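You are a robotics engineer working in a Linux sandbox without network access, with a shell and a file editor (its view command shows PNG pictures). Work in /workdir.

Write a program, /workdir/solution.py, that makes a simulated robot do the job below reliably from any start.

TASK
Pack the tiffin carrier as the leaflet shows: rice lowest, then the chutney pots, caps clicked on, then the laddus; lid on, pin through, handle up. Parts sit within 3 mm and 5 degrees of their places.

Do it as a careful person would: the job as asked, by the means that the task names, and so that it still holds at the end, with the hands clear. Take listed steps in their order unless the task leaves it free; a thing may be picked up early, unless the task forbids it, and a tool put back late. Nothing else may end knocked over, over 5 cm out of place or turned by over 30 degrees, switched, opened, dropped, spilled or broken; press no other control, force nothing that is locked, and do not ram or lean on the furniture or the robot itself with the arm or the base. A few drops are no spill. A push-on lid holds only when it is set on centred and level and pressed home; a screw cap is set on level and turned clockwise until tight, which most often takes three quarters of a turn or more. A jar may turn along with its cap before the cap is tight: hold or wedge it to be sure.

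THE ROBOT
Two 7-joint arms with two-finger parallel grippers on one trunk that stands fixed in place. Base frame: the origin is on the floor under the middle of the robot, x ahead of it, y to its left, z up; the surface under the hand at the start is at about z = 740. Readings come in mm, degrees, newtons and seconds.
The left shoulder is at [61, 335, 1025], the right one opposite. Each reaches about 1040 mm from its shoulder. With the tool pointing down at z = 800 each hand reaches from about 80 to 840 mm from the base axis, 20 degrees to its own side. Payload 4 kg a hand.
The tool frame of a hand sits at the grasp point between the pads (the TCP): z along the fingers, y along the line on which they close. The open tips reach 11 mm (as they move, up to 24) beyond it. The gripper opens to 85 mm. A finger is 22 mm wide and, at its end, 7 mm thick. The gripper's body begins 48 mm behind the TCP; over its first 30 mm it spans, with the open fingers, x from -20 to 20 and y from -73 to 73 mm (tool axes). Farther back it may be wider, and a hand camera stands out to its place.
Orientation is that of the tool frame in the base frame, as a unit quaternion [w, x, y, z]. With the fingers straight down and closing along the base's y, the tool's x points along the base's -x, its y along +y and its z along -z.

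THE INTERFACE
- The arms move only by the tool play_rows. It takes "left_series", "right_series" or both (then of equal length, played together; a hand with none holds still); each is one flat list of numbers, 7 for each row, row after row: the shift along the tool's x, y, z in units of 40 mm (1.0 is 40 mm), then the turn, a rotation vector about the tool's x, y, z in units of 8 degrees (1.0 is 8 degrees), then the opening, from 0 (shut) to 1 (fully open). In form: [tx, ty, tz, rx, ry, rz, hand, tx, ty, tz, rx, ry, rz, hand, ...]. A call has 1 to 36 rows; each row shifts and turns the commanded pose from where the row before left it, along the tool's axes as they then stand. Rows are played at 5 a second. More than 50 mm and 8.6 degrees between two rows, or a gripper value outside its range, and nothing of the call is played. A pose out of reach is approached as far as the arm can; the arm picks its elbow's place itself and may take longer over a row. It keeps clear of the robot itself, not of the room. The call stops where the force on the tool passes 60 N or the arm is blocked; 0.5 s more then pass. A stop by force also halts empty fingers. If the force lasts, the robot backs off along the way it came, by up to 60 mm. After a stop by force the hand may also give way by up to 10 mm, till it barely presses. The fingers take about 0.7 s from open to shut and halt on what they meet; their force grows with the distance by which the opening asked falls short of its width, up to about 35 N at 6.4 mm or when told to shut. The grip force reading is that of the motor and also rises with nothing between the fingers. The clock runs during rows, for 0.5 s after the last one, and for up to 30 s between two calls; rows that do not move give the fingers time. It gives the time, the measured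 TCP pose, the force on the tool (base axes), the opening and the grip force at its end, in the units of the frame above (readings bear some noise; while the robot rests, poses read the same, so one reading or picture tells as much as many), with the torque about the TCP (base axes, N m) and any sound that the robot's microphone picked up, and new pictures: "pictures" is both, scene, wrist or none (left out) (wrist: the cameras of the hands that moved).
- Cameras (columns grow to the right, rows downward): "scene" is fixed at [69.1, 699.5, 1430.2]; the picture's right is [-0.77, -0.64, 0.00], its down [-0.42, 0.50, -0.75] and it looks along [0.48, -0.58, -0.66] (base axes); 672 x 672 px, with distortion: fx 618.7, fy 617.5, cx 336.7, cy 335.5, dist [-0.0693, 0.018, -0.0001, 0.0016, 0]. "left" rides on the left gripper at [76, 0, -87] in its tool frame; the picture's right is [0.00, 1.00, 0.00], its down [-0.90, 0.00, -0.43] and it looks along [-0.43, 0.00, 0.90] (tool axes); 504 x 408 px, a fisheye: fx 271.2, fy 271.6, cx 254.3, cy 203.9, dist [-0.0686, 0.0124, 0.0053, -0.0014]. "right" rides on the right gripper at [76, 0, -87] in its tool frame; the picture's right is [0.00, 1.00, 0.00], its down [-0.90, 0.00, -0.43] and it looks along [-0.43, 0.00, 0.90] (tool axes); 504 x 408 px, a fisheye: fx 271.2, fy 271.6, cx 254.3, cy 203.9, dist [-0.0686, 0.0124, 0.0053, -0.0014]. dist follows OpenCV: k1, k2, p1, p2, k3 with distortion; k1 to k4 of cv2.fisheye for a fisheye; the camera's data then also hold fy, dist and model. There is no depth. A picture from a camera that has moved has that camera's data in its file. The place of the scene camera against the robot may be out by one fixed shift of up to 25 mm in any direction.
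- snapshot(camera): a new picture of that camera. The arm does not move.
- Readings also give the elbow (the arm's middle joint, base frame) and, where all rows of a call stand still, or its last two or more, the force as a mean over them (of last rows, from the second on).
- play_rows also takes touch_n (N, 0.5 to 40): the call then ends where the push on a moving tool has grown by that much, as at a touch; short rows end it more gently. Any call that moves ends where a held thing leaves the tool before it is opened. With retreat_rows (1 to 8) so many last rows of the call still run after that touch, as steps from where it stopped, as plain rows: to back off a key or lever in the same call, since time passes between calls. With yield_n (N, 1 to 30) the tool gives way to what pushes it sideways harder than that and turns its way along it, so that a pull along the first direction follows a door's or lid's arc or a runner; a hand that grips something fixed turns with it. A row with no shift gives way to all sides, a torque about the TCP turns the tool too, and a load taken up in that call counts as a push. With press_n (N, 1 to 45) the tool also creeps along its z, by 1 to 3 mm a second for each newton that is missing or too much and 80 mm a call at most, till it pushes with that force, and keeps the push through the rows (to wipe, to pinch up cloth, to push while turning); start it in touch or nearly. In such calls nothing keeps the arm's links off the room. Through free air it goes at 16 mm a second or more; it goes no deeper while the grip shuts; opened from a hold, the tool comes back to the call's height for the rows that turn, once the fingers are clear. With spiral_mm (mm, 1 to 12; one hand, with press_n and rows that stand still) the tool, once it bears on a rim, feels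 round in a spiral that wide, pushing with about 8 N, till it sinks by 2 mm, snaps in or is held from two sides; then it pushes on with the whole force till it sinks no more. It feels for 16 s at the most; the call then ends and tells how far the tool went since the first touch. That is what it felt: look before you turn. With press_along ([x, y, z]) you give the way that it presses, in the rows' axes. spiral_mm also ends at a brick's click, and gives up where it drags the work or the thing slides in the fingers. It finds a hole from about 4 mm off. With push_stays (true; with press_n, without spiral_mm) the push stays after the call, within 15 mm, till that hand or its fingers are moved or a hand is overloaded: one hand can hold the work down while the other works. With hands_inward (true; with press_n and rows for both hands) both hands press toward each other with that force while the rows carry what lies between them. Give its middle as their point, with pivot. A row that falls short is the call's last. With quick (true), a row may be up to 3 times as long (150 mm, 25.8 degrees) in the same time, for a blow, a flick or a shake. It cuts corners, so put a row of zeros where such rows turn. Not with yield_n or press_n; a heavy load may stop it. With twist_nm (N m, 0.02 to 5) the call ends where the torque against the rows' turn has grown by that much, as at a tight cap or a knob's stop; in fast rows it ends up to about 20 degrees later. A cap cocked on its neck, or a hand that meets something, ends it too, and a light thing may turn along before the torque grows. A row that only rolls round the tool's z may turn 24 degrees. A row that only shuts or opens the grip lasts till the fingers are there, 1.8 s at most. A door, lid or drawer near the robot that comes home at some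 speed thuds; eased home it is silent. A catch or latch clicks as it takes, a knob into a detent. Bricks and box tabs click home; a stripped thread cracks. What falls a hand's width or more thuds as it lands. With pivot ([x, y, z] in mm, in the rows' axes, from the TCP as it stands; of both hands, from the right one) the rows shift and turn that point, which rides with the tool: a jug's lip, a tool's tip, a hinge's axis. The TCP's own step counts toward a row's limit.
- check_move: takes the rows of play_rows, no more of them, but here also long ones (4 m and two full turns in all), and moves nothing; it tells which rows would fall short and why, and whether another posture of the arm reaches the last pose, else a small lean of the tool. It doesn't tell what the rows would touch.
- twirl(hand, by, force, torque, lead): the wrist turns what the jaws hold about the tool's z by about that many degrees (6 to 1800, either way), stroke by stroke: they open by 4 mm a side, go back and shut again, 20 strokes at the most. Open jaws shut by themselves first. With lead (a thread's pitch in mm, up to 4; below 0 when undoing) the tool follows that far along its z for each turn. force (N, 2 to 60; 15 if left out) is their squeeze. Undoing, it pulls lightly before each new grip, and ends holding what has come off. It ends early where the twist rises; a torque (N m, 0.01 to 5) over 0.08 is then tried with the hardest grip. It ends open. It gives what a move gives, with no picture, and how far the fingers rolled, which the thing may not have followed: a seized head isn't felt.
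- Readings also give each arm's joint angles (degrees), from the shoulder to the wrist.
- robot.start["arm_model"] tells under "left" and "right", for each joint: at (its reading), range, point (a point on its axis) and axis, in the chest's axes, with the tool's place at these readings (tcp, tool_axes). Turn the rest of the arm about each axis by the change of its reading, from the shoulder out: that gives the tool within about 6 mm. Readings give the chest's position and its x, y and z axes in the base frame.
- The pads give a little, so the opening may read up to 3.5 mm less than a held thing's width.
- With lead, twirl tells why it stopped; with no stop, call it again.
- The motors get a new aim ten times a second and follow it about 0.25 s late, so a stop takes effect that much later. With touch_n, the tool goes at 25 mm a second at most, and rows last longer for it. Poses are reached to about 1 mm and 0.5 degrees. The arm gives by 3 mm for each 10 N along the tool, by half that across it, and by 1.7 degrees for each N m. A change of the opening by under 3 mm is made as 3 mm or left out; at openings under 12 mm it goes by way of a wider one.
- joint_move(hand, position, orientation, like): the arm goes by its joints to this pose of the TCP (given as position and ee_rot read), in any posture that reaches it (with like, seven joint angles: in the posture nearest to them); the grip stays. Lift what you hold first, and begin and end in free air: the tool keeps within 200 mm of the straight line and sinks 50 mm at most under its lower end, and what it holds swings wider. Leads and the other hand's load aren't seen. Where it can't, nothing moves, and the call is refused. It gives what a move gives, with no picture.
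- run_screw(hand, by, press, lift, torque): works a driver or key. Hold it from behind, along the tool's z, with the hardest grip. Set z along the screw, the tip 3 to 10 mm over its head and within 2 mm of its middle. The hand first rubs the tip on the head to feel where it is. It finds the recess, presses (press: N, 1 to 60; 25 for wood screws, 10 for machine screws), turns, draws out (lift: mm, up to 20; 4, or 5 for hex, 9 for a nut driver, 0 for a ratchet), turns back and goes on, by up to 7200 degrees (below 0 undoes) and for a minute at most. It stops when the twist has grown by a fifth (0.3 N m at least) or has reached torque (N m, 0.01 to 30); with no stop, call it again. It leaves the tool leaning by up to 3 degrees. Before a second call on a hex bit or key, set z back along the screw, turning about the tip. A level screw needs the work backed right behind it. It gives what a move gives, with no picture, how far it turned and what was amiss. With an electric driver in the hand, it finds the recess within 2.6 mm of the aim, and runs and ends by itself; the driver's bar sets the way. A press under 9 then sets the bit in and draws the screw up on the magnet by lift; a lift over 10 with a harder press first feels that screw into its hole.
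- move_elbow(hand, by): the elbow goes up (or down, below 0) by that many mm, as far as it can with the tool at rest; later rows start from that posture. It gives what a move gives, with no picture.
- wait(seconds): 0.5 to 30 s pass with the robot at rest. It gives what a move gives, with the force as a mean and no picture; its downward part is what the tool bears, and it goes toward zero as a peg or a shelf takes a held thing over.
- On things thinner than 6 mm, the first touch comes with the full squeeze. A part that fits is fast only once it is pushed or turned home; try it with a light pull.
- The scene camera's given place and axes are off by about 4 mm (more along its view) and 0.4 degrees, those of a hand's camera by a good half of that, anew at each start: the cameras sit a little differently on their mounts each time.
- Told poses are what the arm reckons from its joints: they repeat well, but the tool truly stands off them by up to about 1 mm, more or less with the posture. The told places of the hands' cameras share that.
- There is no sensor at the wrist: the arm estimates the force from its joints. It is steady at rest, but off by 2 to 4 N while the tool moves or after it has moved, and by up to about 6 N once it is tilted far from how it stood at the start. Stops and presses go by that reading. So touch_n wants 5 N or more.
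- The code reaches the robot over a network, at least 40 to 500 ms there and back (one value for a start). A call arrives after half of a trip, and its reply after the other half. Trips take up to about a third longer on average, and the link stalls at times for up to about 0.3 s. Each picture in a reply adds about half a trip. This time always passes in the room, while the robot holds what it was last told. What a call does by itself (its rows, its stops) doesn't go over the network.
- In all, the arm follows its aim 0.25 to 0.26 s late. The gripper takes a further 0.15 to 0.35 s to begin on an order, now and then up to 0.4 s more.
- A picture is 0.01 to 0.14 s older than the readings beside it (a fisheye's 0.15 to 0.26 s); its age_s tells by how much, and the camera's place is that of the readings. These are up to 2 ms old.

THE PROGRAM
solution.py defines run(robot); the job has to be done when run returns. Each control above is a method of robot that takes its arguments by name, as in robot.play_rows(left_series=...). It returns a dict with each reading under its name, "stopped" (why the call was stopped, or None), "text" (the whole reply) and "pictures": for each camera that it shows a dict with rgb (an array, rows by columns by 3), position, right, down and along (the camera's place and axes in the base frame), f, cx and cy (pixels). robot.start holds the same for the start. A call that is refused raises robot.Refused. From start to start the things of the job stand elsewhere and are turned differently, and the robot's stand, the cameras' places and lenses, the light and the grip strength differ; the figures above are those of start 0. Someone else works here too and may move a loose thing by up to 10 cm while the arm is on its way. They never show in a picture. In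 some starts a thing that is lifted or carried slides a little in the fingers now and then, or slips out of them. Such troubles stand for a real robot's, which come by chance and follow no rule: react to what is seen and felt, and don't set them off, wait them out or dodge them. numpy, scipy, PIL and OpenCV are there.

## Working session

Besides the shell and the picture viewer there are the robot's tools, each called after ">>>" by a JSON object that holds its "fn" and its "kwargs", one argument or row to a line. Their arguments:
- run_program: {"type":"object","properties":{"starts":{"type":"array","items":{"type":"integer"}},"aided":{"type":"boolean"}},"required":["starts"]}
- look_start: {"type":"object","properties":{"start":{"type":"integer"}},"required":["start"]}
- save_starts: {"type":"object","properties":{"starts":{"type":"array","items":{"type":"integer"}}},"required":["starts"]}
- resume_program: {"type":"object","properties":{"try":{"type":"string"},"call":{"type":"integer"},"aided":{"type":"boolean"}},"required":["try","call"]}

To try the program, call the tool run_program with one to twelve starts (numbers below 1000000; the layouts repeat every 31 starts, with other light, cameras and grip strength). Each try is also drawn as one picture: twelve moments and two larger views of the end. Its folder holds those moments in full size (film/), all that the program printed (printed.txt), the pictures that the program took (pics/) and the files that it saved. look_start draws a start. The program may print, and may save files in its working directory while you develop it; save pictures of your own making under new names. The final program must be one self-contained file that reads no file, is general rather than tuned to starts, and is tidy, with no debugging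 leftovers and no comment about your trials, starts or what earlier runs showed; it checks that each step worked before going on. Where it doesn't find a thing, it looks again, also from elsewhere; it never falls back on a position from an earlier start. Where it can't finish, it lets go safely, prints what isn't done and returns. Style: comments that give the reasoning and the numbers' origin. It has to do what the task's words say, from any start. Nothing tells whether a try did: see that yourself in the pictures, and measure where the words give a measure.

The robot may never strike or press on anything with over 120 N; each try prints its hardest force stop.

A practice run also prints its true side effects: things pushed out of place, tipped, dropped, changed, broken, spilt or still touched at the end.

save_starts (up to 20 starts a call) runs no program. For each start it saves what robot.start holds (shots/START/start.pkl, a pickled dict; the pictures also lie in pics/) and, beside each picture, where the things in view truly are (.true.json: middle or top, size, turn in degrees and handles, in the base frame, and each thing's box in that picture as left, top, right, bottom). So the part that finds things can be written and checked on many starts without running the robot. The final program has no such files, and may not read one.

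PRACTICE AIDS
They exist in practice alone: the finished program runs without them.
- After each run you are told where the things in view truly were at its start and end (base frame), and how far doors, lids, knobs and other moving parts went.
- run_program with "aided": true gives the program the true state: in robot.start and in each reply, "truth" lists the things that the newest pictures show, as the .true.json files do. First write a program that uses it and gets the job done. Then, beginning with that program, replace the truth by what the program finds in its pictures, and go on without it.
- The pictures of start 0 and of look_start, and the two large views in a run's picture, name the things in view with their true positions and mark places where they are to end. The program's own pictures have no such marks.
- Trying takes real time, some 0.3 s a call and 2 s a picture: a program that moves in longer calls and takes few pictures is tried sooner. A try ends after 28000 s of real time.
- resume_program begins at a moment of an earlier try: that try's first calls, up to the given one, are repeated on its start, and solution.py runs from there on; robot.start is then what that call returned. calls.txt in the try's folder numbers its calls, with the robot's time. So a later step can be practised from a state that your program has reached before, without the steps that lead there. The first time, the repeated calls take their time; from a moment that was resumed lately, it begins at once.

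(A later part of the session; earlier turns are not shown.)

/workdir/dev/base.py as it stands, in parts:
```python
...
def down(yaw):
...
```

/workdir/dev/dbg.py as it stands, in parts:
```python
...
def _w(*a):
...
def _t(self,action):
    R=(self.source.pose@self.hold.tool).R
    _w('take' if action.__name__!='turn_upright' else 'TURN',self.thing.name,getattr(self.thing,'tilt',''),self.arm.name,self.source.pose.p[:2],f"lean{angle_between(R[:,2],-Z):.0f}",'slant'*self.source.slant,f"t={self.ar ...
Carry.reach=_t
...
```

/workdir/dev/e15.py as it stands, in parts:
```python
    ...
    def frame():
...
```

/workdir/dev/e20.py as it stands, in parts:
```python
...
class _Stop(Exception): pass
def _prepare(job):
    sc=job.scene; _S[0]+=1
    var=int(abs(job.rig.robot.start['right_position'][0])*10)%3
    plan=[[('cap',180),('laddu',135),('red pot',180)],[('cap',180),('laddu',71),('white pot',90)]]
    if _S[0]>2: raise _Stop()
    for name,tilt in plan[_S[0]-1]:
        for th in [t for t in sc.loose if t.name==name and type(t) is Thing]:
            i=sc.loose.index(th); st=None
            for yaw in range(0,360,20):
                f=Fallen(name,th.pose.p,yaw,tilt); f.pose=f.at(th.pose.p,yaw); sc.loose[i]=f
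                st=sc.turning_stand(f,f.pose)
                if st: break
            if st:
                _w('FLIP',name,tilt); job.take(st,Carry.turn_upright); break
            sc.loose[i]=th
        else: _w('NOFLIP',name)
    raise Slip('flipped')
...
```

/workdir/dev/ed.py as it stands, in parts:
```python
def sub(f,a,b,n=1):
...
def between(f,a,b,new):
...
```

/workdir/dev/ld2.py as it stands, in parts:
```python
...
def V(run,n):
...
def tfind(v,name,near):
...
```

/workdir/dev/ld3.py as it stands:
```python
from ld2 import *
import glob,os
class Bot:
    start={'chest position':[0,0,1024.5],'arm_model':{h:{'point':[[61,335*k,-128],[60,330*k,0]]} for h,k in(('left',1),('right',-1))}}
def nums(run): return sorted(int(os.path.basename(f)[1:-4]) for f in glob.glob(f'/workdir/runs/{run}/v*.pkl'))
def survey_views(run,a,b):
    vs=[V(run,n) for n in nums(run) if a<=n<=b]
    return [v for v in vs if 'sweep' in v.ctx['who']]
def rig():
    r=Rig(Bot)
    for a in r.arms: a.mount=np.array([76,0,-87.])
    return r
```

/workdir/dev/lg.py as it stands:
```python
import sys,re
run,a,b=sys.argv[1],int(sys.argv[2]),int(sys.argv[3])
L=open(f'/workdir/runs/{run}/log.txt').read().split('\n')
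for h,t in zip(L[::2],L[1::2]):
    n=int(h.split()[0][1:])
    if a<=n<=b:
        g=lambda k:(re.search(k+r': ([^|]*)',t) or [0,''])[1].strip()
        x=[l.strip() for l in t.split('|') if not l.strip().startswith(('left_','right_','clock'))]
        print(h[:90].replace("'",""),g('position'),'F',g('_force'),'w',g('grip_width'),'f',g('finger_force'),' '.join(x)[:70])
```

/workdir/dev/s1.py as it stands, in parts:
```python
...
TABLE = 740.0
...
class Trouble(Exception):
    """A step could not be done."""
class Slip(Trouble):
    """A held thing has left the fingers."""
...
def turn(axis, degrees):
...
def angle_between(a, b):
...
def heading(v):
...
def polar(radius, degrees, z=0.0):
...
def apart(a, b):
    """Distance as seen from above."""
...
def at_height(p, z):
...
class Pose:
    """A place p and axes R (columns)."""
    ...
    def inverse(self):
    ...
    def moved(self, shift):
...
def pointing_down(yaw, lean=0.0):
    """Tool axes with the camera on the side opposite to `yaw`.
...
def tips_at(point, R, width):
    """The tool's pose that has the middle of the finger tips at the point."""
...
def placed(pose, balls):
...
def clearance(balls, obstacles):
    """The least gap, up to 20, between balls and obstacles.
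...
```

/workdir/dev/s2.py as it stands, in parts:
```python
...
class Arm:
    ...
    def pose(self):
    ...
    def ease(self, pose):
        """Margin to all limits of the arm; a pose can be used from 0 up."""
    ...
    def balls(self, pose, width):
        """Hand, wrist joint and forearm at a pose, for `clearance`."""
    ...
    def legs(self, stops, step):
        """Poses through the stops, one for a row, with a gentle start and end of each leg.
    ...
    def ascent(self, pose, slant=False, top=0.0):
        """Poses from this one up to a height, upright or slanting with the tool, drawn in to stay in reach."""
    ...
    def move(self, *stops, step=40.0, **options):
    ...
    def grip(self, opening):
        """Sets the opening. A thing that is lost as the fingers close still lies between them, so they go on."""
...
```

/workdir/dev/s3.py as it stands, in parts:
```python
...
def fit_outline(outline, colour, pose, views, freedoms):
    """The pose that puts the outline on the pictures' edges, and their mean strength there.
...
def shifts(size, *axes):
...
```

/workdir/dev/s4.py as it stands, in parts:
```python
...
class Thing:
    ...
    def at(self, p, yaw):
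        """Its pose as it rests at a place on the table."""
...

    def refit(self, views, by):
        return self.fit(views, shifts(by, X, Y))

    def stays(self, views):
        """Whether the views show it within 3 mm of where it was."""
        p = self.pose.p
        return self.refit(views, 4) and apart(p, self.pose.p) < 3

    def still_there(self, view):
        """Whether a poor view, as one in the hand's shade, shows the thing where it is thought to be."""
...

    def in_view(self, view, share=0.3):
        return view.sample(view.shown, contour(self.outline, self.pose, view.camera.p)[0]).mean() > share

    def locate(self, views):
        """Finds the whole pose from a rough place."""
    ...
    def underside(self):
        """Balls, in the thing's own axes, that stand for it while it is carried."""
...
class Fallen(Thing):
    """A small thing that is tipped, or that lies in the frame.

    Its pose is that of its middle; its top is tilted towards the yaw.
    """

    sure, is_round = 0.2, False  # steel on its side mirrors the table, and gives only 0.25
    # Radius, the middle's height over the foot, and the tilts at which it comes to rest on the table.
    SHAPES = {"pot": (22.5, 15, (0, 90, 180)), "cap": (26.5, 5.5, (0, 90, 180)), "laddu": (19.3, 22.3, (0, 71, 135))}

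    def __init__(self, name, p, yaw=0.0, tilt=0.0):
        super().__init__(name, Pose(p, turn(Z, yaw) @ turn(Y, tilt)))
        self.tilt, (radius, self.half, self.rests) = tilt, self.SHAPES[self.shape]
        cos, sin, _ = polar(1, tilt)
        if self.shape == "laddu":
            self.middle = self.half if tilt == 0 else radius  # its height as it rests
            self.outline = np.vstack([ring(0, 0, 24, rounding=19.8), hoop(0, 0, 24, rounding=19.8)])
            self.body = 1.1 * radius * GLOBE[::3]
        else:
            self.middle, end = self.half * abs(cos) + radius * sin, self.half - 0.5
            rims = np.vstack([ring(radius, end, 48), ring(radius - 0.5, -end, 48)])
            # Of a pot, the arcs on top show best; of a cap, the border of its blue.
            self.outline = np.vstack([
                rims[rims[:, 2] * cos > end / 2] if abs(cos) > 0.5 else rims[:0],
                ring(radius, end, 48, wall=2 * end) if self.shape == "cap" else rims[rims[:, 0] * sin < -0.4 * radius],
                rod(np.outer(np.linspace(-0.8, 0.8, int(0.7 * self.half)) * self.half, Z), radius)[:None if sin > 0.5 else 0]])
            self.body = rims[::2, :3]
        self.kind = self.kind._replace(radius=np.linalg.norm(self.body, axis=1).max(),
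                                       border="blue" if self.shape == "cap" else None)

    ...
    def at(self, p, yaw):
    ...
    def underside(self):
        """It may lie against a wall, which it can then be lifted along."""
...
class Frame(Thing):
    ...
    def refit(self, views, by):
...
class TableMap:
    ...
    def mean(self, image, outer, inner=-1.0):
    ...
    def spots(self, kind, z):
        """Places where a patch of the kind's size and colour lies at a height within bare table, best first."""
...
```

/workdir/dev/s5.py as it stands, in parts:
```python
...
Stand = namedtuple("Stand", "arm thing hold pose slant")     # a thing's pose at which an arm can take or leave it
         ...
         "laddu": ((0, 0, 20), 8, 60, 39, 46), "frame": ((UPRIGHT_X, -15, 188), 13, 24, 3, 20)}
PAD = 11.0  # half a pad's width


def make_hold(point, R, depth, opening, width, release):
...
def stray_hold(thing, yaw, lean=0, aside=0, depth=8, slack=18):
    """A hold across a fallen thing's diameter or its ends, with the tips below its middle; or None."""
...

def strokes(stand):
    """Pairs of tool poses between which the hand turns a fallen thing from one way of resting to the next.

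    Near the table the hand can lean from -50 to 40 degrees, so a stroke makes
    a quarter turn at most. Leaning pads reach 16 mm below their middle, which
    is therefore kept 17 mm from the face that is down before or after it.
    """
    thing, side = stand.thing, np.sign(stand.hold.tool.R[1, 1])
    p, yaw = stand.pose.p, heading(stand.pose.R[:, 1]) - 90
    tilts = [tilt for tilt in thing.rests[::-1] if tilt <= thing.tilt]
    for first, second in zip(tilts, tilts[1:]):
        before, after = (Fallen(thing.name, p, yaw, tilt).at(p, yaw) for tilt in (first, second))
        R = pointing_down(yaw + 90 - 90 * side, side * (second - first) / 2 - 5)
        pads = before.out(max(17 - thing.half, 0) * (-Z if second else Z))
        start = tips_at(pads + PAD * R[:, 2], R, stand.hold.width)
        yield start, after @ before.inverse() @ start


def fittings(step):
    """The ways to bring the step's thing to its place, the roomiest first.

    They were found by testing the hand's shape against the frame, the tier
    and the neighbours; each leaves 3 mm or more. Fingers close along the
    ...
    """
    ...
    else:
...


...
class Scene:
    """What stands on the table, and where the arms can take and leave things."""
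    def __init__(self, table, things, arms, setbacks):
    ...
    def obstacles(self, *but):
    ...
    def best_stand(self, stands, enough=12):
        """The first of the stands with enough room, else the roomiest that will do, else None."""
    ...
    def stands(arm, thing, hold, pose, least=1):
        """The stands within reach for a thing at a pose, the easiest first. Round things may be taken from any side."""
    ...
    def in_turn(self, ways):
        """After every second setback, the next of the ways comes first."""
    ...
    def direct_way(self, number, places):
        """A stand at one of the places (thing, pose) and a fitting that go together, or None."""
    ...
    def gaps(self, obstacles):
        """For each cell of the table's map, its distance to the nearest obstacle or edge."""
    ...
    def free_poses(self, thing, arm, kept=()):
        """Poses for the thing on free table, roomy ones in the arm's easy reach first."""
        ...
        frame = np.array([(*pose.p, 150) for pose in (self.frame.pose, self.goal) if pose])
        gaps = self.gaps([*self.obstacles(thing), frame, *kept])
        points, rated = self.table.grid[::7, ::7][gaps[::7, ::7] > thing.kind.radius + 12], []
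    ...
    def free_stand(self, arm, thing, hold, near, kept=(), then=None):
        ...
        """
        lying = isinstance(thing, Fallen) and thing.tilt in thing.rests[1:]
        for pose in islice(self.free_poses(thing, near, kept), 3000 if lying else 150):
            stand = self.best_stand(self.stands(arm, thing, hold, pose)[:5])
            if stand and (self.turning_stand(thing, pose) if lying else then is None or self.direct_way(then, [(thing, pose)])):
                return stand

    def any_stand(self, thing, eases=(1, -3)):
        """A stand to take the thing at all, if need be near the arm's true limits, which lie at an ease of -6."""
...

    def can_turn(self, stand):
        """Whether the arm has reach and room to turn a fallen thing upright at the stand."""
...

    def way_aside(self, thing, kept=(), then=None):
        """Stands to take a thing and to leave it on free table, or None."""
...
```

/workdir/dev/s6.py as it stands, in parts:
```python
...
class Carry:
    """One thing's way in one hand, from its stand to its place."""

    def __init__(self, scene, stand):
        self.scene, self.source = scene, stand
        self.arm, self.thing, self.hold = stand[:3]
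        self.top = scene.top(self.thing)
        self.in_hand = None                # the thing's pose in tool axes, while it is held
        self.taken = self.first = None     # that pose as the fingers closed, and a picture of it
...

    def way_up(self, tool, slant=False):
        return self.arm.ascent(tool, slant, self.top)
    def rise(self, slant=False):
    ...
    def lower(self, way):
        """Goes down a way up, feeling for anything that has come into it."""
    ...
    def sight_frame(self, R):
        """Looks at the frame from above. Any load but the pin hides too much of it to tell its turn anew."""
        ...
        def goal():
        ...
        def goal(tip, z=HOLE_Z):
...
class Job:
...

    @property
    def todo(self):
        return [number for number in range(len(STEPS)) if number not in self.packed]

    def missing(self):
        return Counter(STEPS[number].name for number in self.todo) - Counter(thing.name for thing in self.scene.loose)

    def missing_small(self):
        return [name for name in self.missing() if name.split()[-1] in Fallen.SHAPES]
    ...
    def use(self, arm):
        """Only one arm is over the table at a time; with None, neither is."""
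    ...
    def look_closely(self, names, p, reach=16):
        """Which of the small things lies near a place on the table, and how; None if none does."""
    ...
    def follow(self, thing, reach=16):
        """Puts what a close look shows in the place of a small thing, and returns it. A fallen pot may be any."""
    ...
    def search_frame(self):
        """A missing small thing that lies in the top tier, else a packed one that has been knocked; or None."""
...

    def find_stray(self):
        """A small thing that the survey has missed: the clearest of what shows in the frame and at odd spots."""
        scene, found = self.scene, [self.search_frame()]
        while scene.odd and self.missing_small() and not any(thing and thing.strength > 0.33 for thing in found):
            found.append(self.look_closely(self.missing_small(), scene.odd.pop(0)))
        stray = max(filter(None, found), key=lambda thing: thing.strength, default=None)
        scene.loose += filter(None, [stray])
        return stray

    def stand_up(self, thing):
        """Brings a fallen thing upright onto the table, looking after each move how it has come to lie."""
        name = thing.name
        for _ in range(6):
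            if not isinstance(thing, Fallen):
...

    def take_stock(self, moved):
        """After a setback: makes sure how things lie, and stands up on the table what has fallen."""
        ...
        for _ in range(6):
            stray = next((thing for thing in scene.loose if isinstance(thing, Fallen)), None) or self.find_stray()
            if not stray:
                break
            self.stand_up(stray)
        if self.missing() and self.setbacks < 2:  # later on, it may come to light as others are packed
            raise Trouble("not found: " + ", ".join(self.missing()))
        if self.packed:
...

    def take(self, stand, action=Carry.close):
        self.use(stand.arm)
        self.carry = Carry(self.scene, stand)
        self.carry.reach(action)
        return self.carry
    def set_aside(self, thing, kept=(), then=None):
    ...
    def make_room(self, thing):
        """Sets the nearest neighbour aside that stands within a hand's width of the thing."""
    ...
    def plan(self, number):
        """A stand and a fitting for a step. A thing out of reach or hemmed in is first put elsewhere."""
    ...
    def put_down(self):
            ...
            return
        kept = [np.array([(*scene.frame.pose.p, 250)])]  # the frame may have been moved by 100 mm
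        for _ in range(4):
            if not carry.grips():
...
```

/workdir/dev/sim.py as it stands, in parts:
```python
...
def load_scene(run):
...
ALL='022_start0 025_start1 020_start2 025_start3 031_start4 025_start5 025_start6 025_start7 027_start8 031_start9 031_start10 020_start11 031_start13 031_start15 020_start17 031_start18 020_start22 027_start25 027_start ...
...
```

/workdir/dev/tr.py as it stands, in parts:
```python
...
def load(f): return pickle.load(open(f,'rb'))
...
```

```bash
cd /workdir/dev
grep -v "  fit\|set_down\|^#[0-9]* survey\|put_down" ../runs/034_start14/dev.txt | sed -n '/^#694 take/,/^#779/p' | cut -c1-150 | head -24; python3 lg.py 034_start14 707 712 | cut -c1-230
cat > t41.py <<'EOF'
from sim import *
rng=np.random.default_rng(0)
def feas(sc,th,size,centres,clear,ease):
    for arm in sc.arms:
        for side in (1,-1):
            for c in centres:
                poses=[tips_at(at_height(th.pose.p,TABLE+z)+PAD*R[:,2],R,46) for z,R in ((22.5,pointing_down(th.yaw+90-90*side,c-side*size/2)),(20,pointing_down(th.yaw+90-90*side,c+side*size/2)),(22,pointing_down(th.yaw+90-90*side,c)))]
                if all(arm.ease(p)>ease for p in poses) and all(clearance(arm.balls(p,64),sc.obstacles())>clear for p in poses): return True
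    return False
V_={'90':(90,(-5,),10,2),'90c4':(90,(-5,),4,0),'60':(60,(-5,-20,10),4,0),'50':(50,(-5,-15,-25,5,15),4,0),'reach90':(90,(-5,),-999,0),'reach60':(60,(-5,-20,10),-999,0),'0':(0,(0,-15,15,-30),3,0)}
res={k:[] for k in V_}
for run in ALL:
    m,th,hands=load_scene(run); r=rig(); arms=[a for a in r.arms if a.name in hands]
    for k in range(12):
        small=[t for t in th if t.shape in Fallen.SHAPES]; t=small[rng.integers(len(small))]
        keep=[o for o in th if o is not t and (o.name=='frame' or o.shape in('pin','lid','laddu') or rng.random()<.6)]
        sc=Scene(m,keep,arms,0); p=t.pose.p+polar(rng.uniform(0,90),rng.uniform(0,360))
        if clearance(np.array([(*p,25)]),sc.obstacles())<0: continue
        f=Fallen('red pot',p,rng.uniform(0,360),90)
        for k,v in V_.items(): res[k].append(feas(sc,f,*v))
print({k:round(np.mean(v),2) for k,v in res.items()},len(res['0']))
EOF
python3 t41.py
```

```text
#694 take cap 180 right [ 475.8 -100.4] lean0  t=2036 real=1482
#703   close w52.8 f35.4 off[-0.2  0.  -0.1]
#704 leave cap t=2058
#706   look load e[ 0.6 -0.7 -0.3] tilt180 w52.4 slid0.0
#711 TROUBLE ['stand_up', 'set_aside', 'h', 'leave'] h63 something is in the way of the cap
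#712 leave cap t=2081
#714   look load e[ 0.1 -0.  -0.2] tilt171 w52.4 slid0.0
#719 leave cap t=2101
#721   look load e[-0.3 -0.8 -0.3] tilt170 w52.4 slid0.0
#725   look load e[-0.4 -0.8 -0.5] tilt170 w52.4 slid0.0
#761   survey moved [('cap', array([ 631., -436.]))] missing ['white pot'] odd 5
#769   examine cap [ 630.6 -436. ] 3 Fallen s0.57 tilt=180 z6 e[-1.  -0.5  0.5] tilt180
#769 take cap 180 right [ 631.  -436.5] lean0  t=2242 real=1632
#778   close w53.2 f35.4 off[ 0.2  0.  -0.5]
#779 TEXT ['stopped in row 6 (right hand): the held thing left the tool; the commanded pose is now the measured one']
#707 play_rows {right_series: 18, touch_n: 6} [588.0, -246.2, 946.9] F [-0.5, 0.7, -0.8] w 52.4 f 34.0 
#708 play_rows {right_series: 19, touch_n: 6} [588.3, -246.7, 871.4] F [1.1, -0.7, -0.4] w 52.4 f 34.2 
#709 play_rows {right_series: 18, touch_n: 6} [588.1, -246.5, 805.2] F [0.1, -0.2, 0.7] w 52.4 f 33.4 stopped in row 16 (right hand): the force on the tool changed by as mu
#710 play_rows {right_series: 5, touch_n: 6} [590.0, -247.3, 803.0] F [-0.1, -0.7, 0.8] w 52.4 f 33.6 stopped in row 4 (right hand): the force on the tool changed by as muc
#711 play_rows {right_series: 5, touch_n: 6} [590.5, -247.3, 803.2] F [0.2, -0.7, 0.7] w 52.4 f 33.5 stopped in row 4 (right hand): the force on the tool changed by as muc
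#712 play_rows {right_series: 13} [590.1, -247.5, 1019.8] F [-0.7, -0.3, -0.8] w 52.4 f 33.7 
{'90': np.float64(0.07), '90c4': np.float64(0.11), '60': np.float64(0.37), '50': np.float64(0.46), 'reach90': np.float64(0.22), 'reach60': np.float64(0.54), '0': np.float64(0.87)} 208
```

```bash
cd /workdir/dev; grep -v "  fit\|set_down\|^#[0-9]* survey\|put_down\|  close" ../runs/034_start14/dev.txt | sed -n '/^#812 /,/^#1000/p' | cut -c1-150 | head -16; grep "the fingers missed" ../runs/034_start1[12]/dev.txt | cut -c1-120; python3 lg.py 034_start12 103 113 | cut -c1-150;  python3 lg.py 034_start11 61 65 | cut -c1-150
```

```text
#812   survey moved [('cap', array([ 631., -435.]))] missing ['white pot'] odd 5
#820   examine cap [ 631.  -435.4] 3 Fallen s0.59 tilt=180 z6 e[-0.6 -0.7  0.5] tilt180
#820 take cap 180 right [ 631.4 -435.7] lean0  t=2383 real=1720
#830 leave cap t=2409
#832   look load e[ 0.3 -1.3 -0. ] tilt180 w52.4 slid0.0
#836 TROUBLE ['stand_up', 'set_aside', 'h', 'leave'] h66 something is in the way of the cap
#837 leave cap t=2429
#839   look load e[-0.3 -1.3 -0. ] tilt180 w52.4 slid0.0
#845 leave cap t=2451
#847   look load e[-0.8 -1.2 -0. ] tilt179 w52.4 slid0.0
#851   look load e[-0.7 -0.4  0.1] tilt179 w52.4 slid0.0
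#889   survey moved [('cap', array([ 630., -436.]))] missing ['white pot'] odd 5
#897   examine cap [ 630.2 -436.5] 3 Fallen s0.58 tilt=180 z6 e[-0.5 -0.7  0.5] tilt180
#897 take cap 180 right [ 630.5 -436.7] lean0  t=2600 real=1899
#907 leave cap t=2626
#909   look load e[ 0.4 -1.2  0.3] tilt180 w53.2 slid0.0
../runs/034_start11/dev.txt:#65 TROUBLE ['take', '_t', 'reach', 'turn_upright'] h30 the fingers missed the laddu
../runs/034_start12/dev.txt:#113 TROUBLE ['take', '_t', 'reach', 'turn_upright'] h30 the fingers missed the red pot
#103 play_rows {right_series: 24} [580.2, -109.4, 776.8] F [-4.5, 8.9, 23.8] w 66.8 f 7.2 
#104 play_rows {right_series: 3} [580.9, -107.9, 779.3] F [-2.0, 8.1, 28.5] w 44.1 f 4.9 
#105 play_rows {right_series: 36} [589.8, -138.4, 765.6] F [-0.4, -0.8, 2.9] w 42.4 f 0.0 
#106 play_rows {right_series: 3} [593.0, -128.3, 779.0] F [-0.7, 1.1, 1.5] w 42.4 f 0.1 
#107 play_rows {right_series: 18, touch_n: 6} [593.4, -129.1, 769.8] F [1.0, 1.2, 2.4] w 42.8 f 0.0 stopped in row 8 (right hand): the force on the to
#108 play_rows {right_series: 13, touch_n: 6} [593.1, -128.1, 764.4] F [0.9, 2.2, 3.0] w 42.4 f 0.1 stopped in row 7 (right hand): the force on the to
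#109 play_rows {right_series: 10, touch_n: 6} [593.3, -128.2, 764.3] F [1.1, 2.3, 2.8] w 42.4 f 0.1 stopped in row 4 (right hand): the force on the to
#110 play_rows {right_series: 3} [593.2, -128.0, 764.3] F [1.2, 2.8, 1.9] w 64.5 f 0.1 
#111 play_rows {right_series: 36} [578.2, -115.9, 769.3] F [2.2, 2.4, -0.2] w 64.5 f 0.0 
#112 play_rows {right_series: 1} [578.2, -115.8, 769.4] F [2.0, 2.9, 1.0] w 64.5 f 0.1 
#113 play_rows {right_series: 3} [578.0, -117.0, 769.5] F [1.5, 2.7, 1.1] w 42.4 f 0.0 
#61 snapshot {camera: right}  F  w  f  taken
#62 play_rows {right_series: 16} [654.5, -272.3, 769.5] F [-0.6, -0.3, -0.4] w 57.3 f 0.0 
#63 play_rows {right_series: 3} [654.6, -272.2, 769.6] F [-0.5, -0.2, -0.4] w 37.1 f 0.0 
#64 play_rows {right_series: 3} [654.6, -272.2, 769.6] F [-0.6, -0.2, -0.3] w 44.1 f 0.1 
#65 play_rows {right_series: 3} [654.6, -272.2, 769.6] F [-0.5, -0.2, -0.3] w 34.3 f 0.1 
```

```bash
cd /workdir/dev; python3 lg.py 034_start12 94 104 | cut -c1-130; cat > /tmp/q.py <<'EOF'
import sys; sys.path.insert(0,'/workdir/dev')
from ld3 import *
ims=[]
for n in nums('034_start12'):
    if 93<n<104:
        v=V('034_start12',n); t=tfind(v,'red pot',np.array([585,-123,755])); print(n,v.tool.p.round(),t['centre'],t.get('tilt')); ims.append(v.rgb[...,::-1])
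cv2.imwrite('/workdir/v/a.png',np.hstack(ims))
EOF
python3 /tmp/q.py
```

```text
#94 play_rows {right_series: 19} [585.1, -123.7, 1020.7] F [1.4, 3.0, 1.0] w 64.9 f 0.1 
#95 snapshot {camera: right}  F  w  f  taken
#96 play_rows {right_series: 11} [585.8, -122.4, 828.5] F [0.2, 1.7, -0.4] w 64.9 f 0.1 
#97 snapshot {camera: right}  F  w  f  taken
#98 play_rows {right_series: 12, touch_n: 6} [586.7, -121.9, 787.3] F [-0.1, 0.3, 1.7] w 64.9 f 0.2 stopped in row 12 (right hand)
#99 play_rows {right_series: 4, touch_n: 6} [587.3, -122.1, 786.9] F [-0.2, -0.5, 7.0] w 65.1 f 1.7 
#100 play_rows {right_series: 10, touch_n: 6} [585.2, -124.1, 769.8] F [-0.8, 0.1, -0.5] w 64.9 f 0.0 stopped in row 9 (right hand
#101 play_rows {right_series: 4, touch_n: 6} [585.3, -123.5, 769.7] F [-1.1, 0.7, 2.2] w 64.9 f 0.3 
#102 snapshot {camera: right}  F  w  f  taken
#103 play_rows {right_series: 24} [580.2, -109.4, 776.8] F [-4.5, 8.9, 23.8] w 66.8 f 7.2 
#104 play_rows {right_series: 3} [580.9, -107.9, 779.3] F [-2.0, 8.1, 28.5] w 44.1 f 4.9 
95 [ 585. -124. 1021.] [585.0, -124.0, 755.0] 0
97 [ 586. -122.  828.] [615.0, -79.0, 755.0] 0
102 [ 585. -124.  770.] [609.0, -77.0, 765.0] 68
```

```bash
cd /workdir/dev; cat > t42.py <<'EOF'
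from ld3 import *
for run in ('034_start11','034_start12','034_start14','034_start16'):
    out=[]
    for n in nums(run):
        d=pickle.load(open(f'/workdir/runs/{run}/v{n:03d}.pkl','rb')); c=d['ctx']
        if c['who'][-2:] in (['reach','sight'],) or c['who'][-1]=='reach':
            p,R=c['pose']; v=V(run,n); t=tfind(v,c['thing'],p)
            f=Fallen(c['thing'],p,0,round(angle_between(R[:,2],Z))); f.pose=Pose(p,R)
            if not t or not t.get('tilt') and apart(t['centre'],p)<10: continue
            s=fit_outline(f.outline,f.kind.border,f.pose,[v],shifts(3,X,Y))[1]
            out.append(f"{c['thing'][:3]}{v.tool.p[2]-TABLE:.0f}:{s:.2f}"+('MOVED' if apart(t['centre'],p)>10 else ''))
    print(run,' '.join(o for o in out if not o.startswith('cap') or float(o.split(':')[1][:4])<.3))
EOF
python3 t42.py
```

```text
034_start11 lad94:0.01MOVED lad34:0.03MOVED lad281:0.53 lad93:0.48 lad34:0.37 whi279:0.32 whi97:0.27 whi36:0.38 whi280:0.30 whi96:0.27 whi36:0.39
034_start12 red88:0.01MOVED red30:0.08MOVED lad280:0.50 lad94:0.37 lad34:0.41 lad280:0.51 lad94:0.42 lad34:0.28 lad280:0.54 lad94:0.42 lad34:0.46 lad280:0.52 lad94:0.38 lad35:0.47 red280:0.42 red97:0.46 red38:0.44 red280:0.30 red96:0.25 red36:0.23 lad281:0.52 lad94:0.45 lad34:0.51
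034_start14 lad280:0.53 lad94:0.44 lad34:0.31 lad280:0.52 lad94:0.51 lad34:0.36 lad279:0.56 lad94:0.52 lad34:0.40 lad280:0.54 lad93:0.44 lad34:0.51
034_start16 lad279:0.52 lad94:0.42 lad34:0.51 lad280:0.55 lad94:0.49 lad34:0.38 whi281:0.29 whi96:0.31 whi37:0.31 whi280:0.32 whi96:0.28 whi36:0.38
```

```bash
cd /workdir/dev; cat > p15.py <<'EOF'
from ed import *
f='s4.py'
sub(f,'''    def in_view(self, view, share=0.3):
        """One view alone can't tell it from its surroundings."""
        return False
''','''    def refit(self, views, by):
        """It was found from several sides, which one view can't better. In a tier that may not show it at all."""
        return all(self.still_there(view) for view in views)

    def in_view(self, view, share=0.3):
        return self.on_table and super().in_view(view, share)
''')
sub(f,'(0, 71, 135))}','(0, 71, 104, 135))}')
sub(f,'''self.middle = self.half if tilt == 0 else radius  # its height as it rests''','''self.middle = max(self.half * cos + 12.4 * sin, radius)  # its height, on the cup's foot or on its side''')
f='s5.py'
between(f,'def strokes(stand):','def fittings(step):','''def strokes(stand):
    """Pairs of tool poses between which the hand turns a fallen thing from one way of resting to the next.

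    Near the table the hand can lean from -50 to 40 degrees. What lies upside
    down needs all of that; otherwise, after 60 degrees a thing falls the rest.
    """
    thing, p, across = stand.thing, stand.pose.p, stand.pose.R[:, 1]
    tilt, yaw = thing.tilt, heading(across) - 90
    while tilt:
        rest = min(rest for rest in thing.rests if rest >= tilt - 90)
        by = min(tilt - rest, 90 if thing.tilt == 180 else 60)
        before, after = (Fallen(thing.name, p, yaw, t).at(p, yaw) for t in (tilt, tilt - by))
        R = turn(across, by / 2) @ stand.pose.R @ stand.hold.tool.R
        # Leaning pads reach 16 mm below their middle, which is kept 17 mm from a face that is down.
        pads = before.out(max(17 - thing.half, 0) * (-Z if rest else Z))
        start = tips_at(pads + PAD * R[:, 2], R, stand.hold.width)
        yield start, after @ before.inverse() @ start
        tilt = rest


''')
sub(f,'''        gaps = self.gaps([*self.obstacles(thing), frame, *kept])''','''        gaps = self.gaps([*self.obstacles(thing), frame, [(*p, 30) for p in self.odd], *kept])''')
sub(f,'''        lying = isinstance(thing, Fallen) and thing.tilt in thing.rests[1:]
        for pose in islice(self.free_poses(thing, near, kept), 3000 if lying else 150):
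            stand = self.best_stand(self.stands(arm, thing, hold, pose)[:5])
            if stand and (self.turning_stand(thing, pose) if lying else then is None or self.direct_way(then, [(thing, pose)])):
                return stand
''','''        lying = isinstance(thing, Fallen) and thing.tilt in thing.rests[1:]
        for pose in islice(self.free_poses(thing, near, kept), 1500 if lying else 150):
            stand = self.best_stand(self.stands(arm, thing, hold, pose)[:5])
            if stand and (not lying or self.turning_stand(thing, pose, 5)) \\
                    and (then is None or self.direct_way(then, [(thing, pose)])):
                return stand
''')
between(f,'    def can_turn(self','    def way_aside(','''    def is_clear(self, stand, poses, spare=0):
        """Whether the stand's arm has reach and room at all of the tool poses."""
        arm, thing, hold = stand[:3]
        return all(arm.ease(pose) > spare for pose in poses) \\
            and all(clearance(arm.balls(pose, hold.opening), self.obstacles(thing)) > 4 + 2 * spare for pose in poses)

    def turning_stand(self, thing, pose, spare=0):
        """A stand at which an arm can turn a fallen thing upright where it lies, or None."""
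        if thing.tilt not in thing.rests[1:] or pose.p[2] > TABLE + thing.middle + 1:
            return None
        if thing.tilt == 180:
            poses, leans = [thing.at(pose.p, yaw) for yaw in range(0, 360, 15)], (-5,)
        else:
            poses, leans = [pose], (-5, -20, 10)
        holds = [stray_hold(thing, yaw, lean) for lean in leans for yaw in (0, 180)]
        for hold, arm, pose in product(holds, self.in_turn(self.arms), poses):
            stand, ends = Stand(arm, thing, hold, pose, False), []
            if arm.ease(pose @ hold.tool) > spare:
                ends = list(chain(*strokes(stand)))
            if ends and self.is_clear(stand, ends, spare) and self.is_clear(stand, arm.ascent(ends[-1])[1::3], -1) \\
                    and self.best_stand([stand]):
                return stand

    def low_way(self, take):
        """The nearest stand for turning a fallen thing upright that it can be taken to just off the table, or None."""
        arm, thing, hold = take[:3]
        load = placed(hold.tool.inverse(), thing.underside())
        for pose in sorted(self.free_poses(thing, arm), key=lambda pose: apart(pose.p, thing.pose.p))[:2000]:
            if arm.ease(pose @ hold.tool) > 1 and self.turning_stand(thing, pose, 5):
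                path = arm.legs([(p @ hold.tool).moved(LOW * Z) for p in (take.pose, pose)], 15)
                leave = self.best_stand(self.stands(arm, thing, hold, pose))
                if leave and self.is_clear(take, path, -1) \\
                        and all(clearance(placed(p, load), self.obstacles(thing)) > 0 for p in path):
                    return leave

''')
sub(f,'''PAD = 11.0  # half a pad's width
''','''PAD = 11.0  # half a pad's width
LOW = 6.0   # what could roll off the table if it fell is carried this high, where the way is clear
''')
f='s6.py'
sub(f,'''    def __init__(self, scene, stand):
        self.scene, self.source = scene, stand
        self.arm, self.thing, self.hold = stand[:3]
        self.top = scene.top(self.thing)
''','''    def __init__(self, scene, stand, low=False):
        self.scene, self.source, self.low = scene, stand, low
        self.arm, self.thing, self.hold = stand[:3]
''')
sub(f,'''    def way_up(self, tool, slant=False):''','''    @property
    def top(self):
        """The TCP's height for crossing the table."""
        if self.low and self.in_hand:
            return self.source.pose.out(self.hold.tool.p)[2] + LOW
        return self.scene.top(self.thing)

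    def way_up(self, tool, slant=False):''')
sub(f,'''    def take(self, stand, action=Carry.close):
        self.use(stand.arm)
        self.carry = Carry(self.scene, stand)
''','''    def take(self, stand, action=Carry.close, low=False):
        self.use(stand.arm)
        self.carry = Carry(self.scene, stand, low)
''')
between(f,'        name = thing.name\n        for _ in range(6):','    def take_stock(','''        scene, name = self.scene, thing.name
        for _ in range(6):
            if not isinstance(thing, Fallen):
                return
            stand = scene.turning_stand(thing, thing.pose)
            if stand:
                self.take(stand, Carry.turn_upright)
            if stand or self.shift_low(thing) or self.set_aside(thing):
                thing = self.follow(thing, 40)  # a cap falls over by 32 mm
            elif not thing.on_table:
                scene.give += 4
            elif not self.make_room(thing):
                break
        raise Trouble(f"the {name} can't be stood upright")

    def shift_low(self, thing):
        take = thing.on_table and self.scene.any_stand(thing)
        leave = take and self.scene.low_way(take)
        if leave:
            self.take(take, low=True).leave(leave)
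        return bool(leave)

''')
sub(f,'''            stray = next((thing for thing in scene.loose if isinstance(thing, Fallen)), None) or self.find_stray()
            if not stray:
                break
            self.stand_up(stray)
''','''            self.find_stray()
            fallen = [thing for thing in scene.loose if isinstance(thing, Fallen)]
            if not fallen:
                break
            self.stand_up(fallen[0])
''')
between(f,'    def find_stray(self):','    def stand_up(','''    def find_stray(self):
        """Looks for a small thing that the survey has missed, in the frame and at odd spots. The clearest find counts."""
        best = self.search_frame()
        for p in self.scene.odd if self.missing_small() else ():
            if best is None or best.strength < 0.33:
                found = self.look_closely(self.missing_small(), p)
                best = max(filter(None, (best, found)), key=lambda thing: thing.strength, default=None)
        if best:
            self.scene.loose.append(best)
            self.scene.odd = [p for p in self.scene.odd if self.missing() and apart(p, best.pose.p) > 40]

''')
sub(f,'''        kept = [np.array([(*scene.frame.pose.p, 250)])]  # the frame may have been moved by 100 mm
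''','''        carry.low, kept = False, [np.array([(*scene.frame.pose.p, 250)])]  # the frame may have been moved by 100 mm
''')
sub('e20.py',"    if _S[0]>2: raise _Stop()\n    for name,tilt in plan[_S[0]-1]:","    plan=plan[0]+plan[1]\n    if _S[0]>6: raise _Stop()\n    for name,tilt in plan[_S[0]-1:_S[0]]:")
sub('dbg.py',"_w('take' if action","_w('take'+'LOW'*self.low if action")
EOF
python3 p15.py
cat > t43.py <<'EOF'
from sim import *
rng=np.random.default_rng(int(sys.argv[1])); res={}
for run in ALL[int(sys.argv[1])::2]:
    m,th,hands=load_scene(run); r=rig(); arms=[a for a in r.arms if a.name in hands]
    for name,tilt in (('red pot',90),('red pot',90),('red pot',180),('cap',180),('laddu',71),('laddu',104)):
        small=[t for t in th if t.name==name]; t=small[rng.integers(len(small))]
        keep=[o for o in th if o is not t and (o.name=='frame' or o.shape in('pin','lid') or o.shape=='laddu' and name!='laddu' or rng.random()<.6)]
        sc=Scene(m,keep,arms,0); p=t.pose.p+polar(rng.uniform(0,90),rng.uniform(0,360))
        if clearance(np.array([(*p,27)]),sc.obstacles())<0: continue
        f=Fallen(name,p,rng.uniform(0,360),tilt); f.pose=f.at(p,f.yaw); sc.loose.append(f); t0=time.time()
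        if sc.turning_stand(f,f.pose): k='here'
        else:
            take=sc.any_stand(f); lv=take and sc.low_way(take)
            k=f'low{apart(lv.pose.p,p):.0f}' if lv else 'high' if sc.way_aside(f) else 'NOLEAVE' if take else 'NOTAKE'
        res.setdefault((name,tilt),[]).append(k+(f'({time.time()-t0:.0f}s)' if time.time()-t0>8 else ''))
for k,v in res.items(): print(k,*v)
EOF
python3 t43.py 0 > /tmp/a0 2>&1 & python3 t43.py 1 > /tmp/a1 2>&1; wait; cat /tmp/a0 /tmp/a1 | sort
```

```text
('cap', 180) high(44s) low163(39s) here here here here here low29 here
('cap', 180) low147(19s) low135 here here low138(22s) here high(57s)
('laddu', 104) low14 high low50 here here high(18s) here low133 here
('laddu', 104) low8 high(8s) low111 low257(10s) here high low38 low7
('laddu', 71) here here low88 low2 low45 here low5
('laddu', 71) low47 high low119 low112 low7 low27 here low50
('red pot', 180) here here low70 high(9s) high high(33s) here low93 low170(24s) here
('red pot', 180) low50 here low54 low103(13s) here high(52s) low74(8s) here here here
('red pot', 90) here low33 here low145 here high low45 low93 here here low25 low6
('red pot', 90) high here here here low14 low7 here low2 high(15s) low7 low9 here low6 low22 here here here
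```

```bash
cd /workdir/dev; cat > e21.py <<'EOF'


_prep=Job.prepare; _S={}
def _prepare(job):
    sc=job.scene
    if not _S:
        rng=np.random.default_rng(int(abs(job.rig.robot.start['right_position'][0])*10))
        _S['drops']={int(rng.choice(c)):float(rng.choice(h)) for c,h in (((2,3,4),(30,70,130)),((5,6,7),(30,70,110)),((10,11,12),(30,60,100)),((0,1,8,13,13),(25,50)))}
        _w('PLAN',_S)
        for name,tilt in [[('cap',180),('laddu',135),('red pot',180),('white pot',90),('green pot',90),('red pot',180)][i] for i in rng.permutation(6)]:
          for th in [t for t in sc.loose if t.name==name and type(t) is Thing]:
            i=sc.loose.index(th); st=None
            for yaw in range(0,360,20 if tilt<180 else 360):
                f=Fallen(name,th.pose.p,yaw,tilt); f.pose=f.at(th.pose.p,yaw); sc.loose[i]=f
                st=sc.turning_stand(f,f.pose)
                if st: break
            if st:
                _w('FLIP',name,tilt); job.take(st,Carry.turn_upright); raise Slip('flipped')
            sc.loose[i]=th
    _prep(job)
Job.prepare=_prepare
_pk=Carry.pack
def _pack(self,fitting,pot=None):
    h=_S['drops'].pop(self.number,None)
    if h is None: return _pk(self,fitting,pot)
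    place=fitting.place; self.sight_frame(place.R@self.in_hand.R.T); goal=self.scene.frame.pose@place@self.in_hand.inverse()
    self.arm.move(goal.moved(fitting.entry),step=30,still=2)
    try:
        self.lower([goal.moved(min(h,fitting.entry[2])*Z)]); self.arm.grip(self.hold.release); _w('DROP',self.thing.name,h)
    finally: self.rise()
    raise Slip('dropped')
Carry.pack=_pack
EOF
bash mk2.sh s1.py s2.py s3.py s4.py s5.py s6.py dbg.py e21.py; python3 lint.py
```

```text
undefined set()
unused {'_'}
self attrs set()
lines 2277 long [846, 1673, 1999]
```

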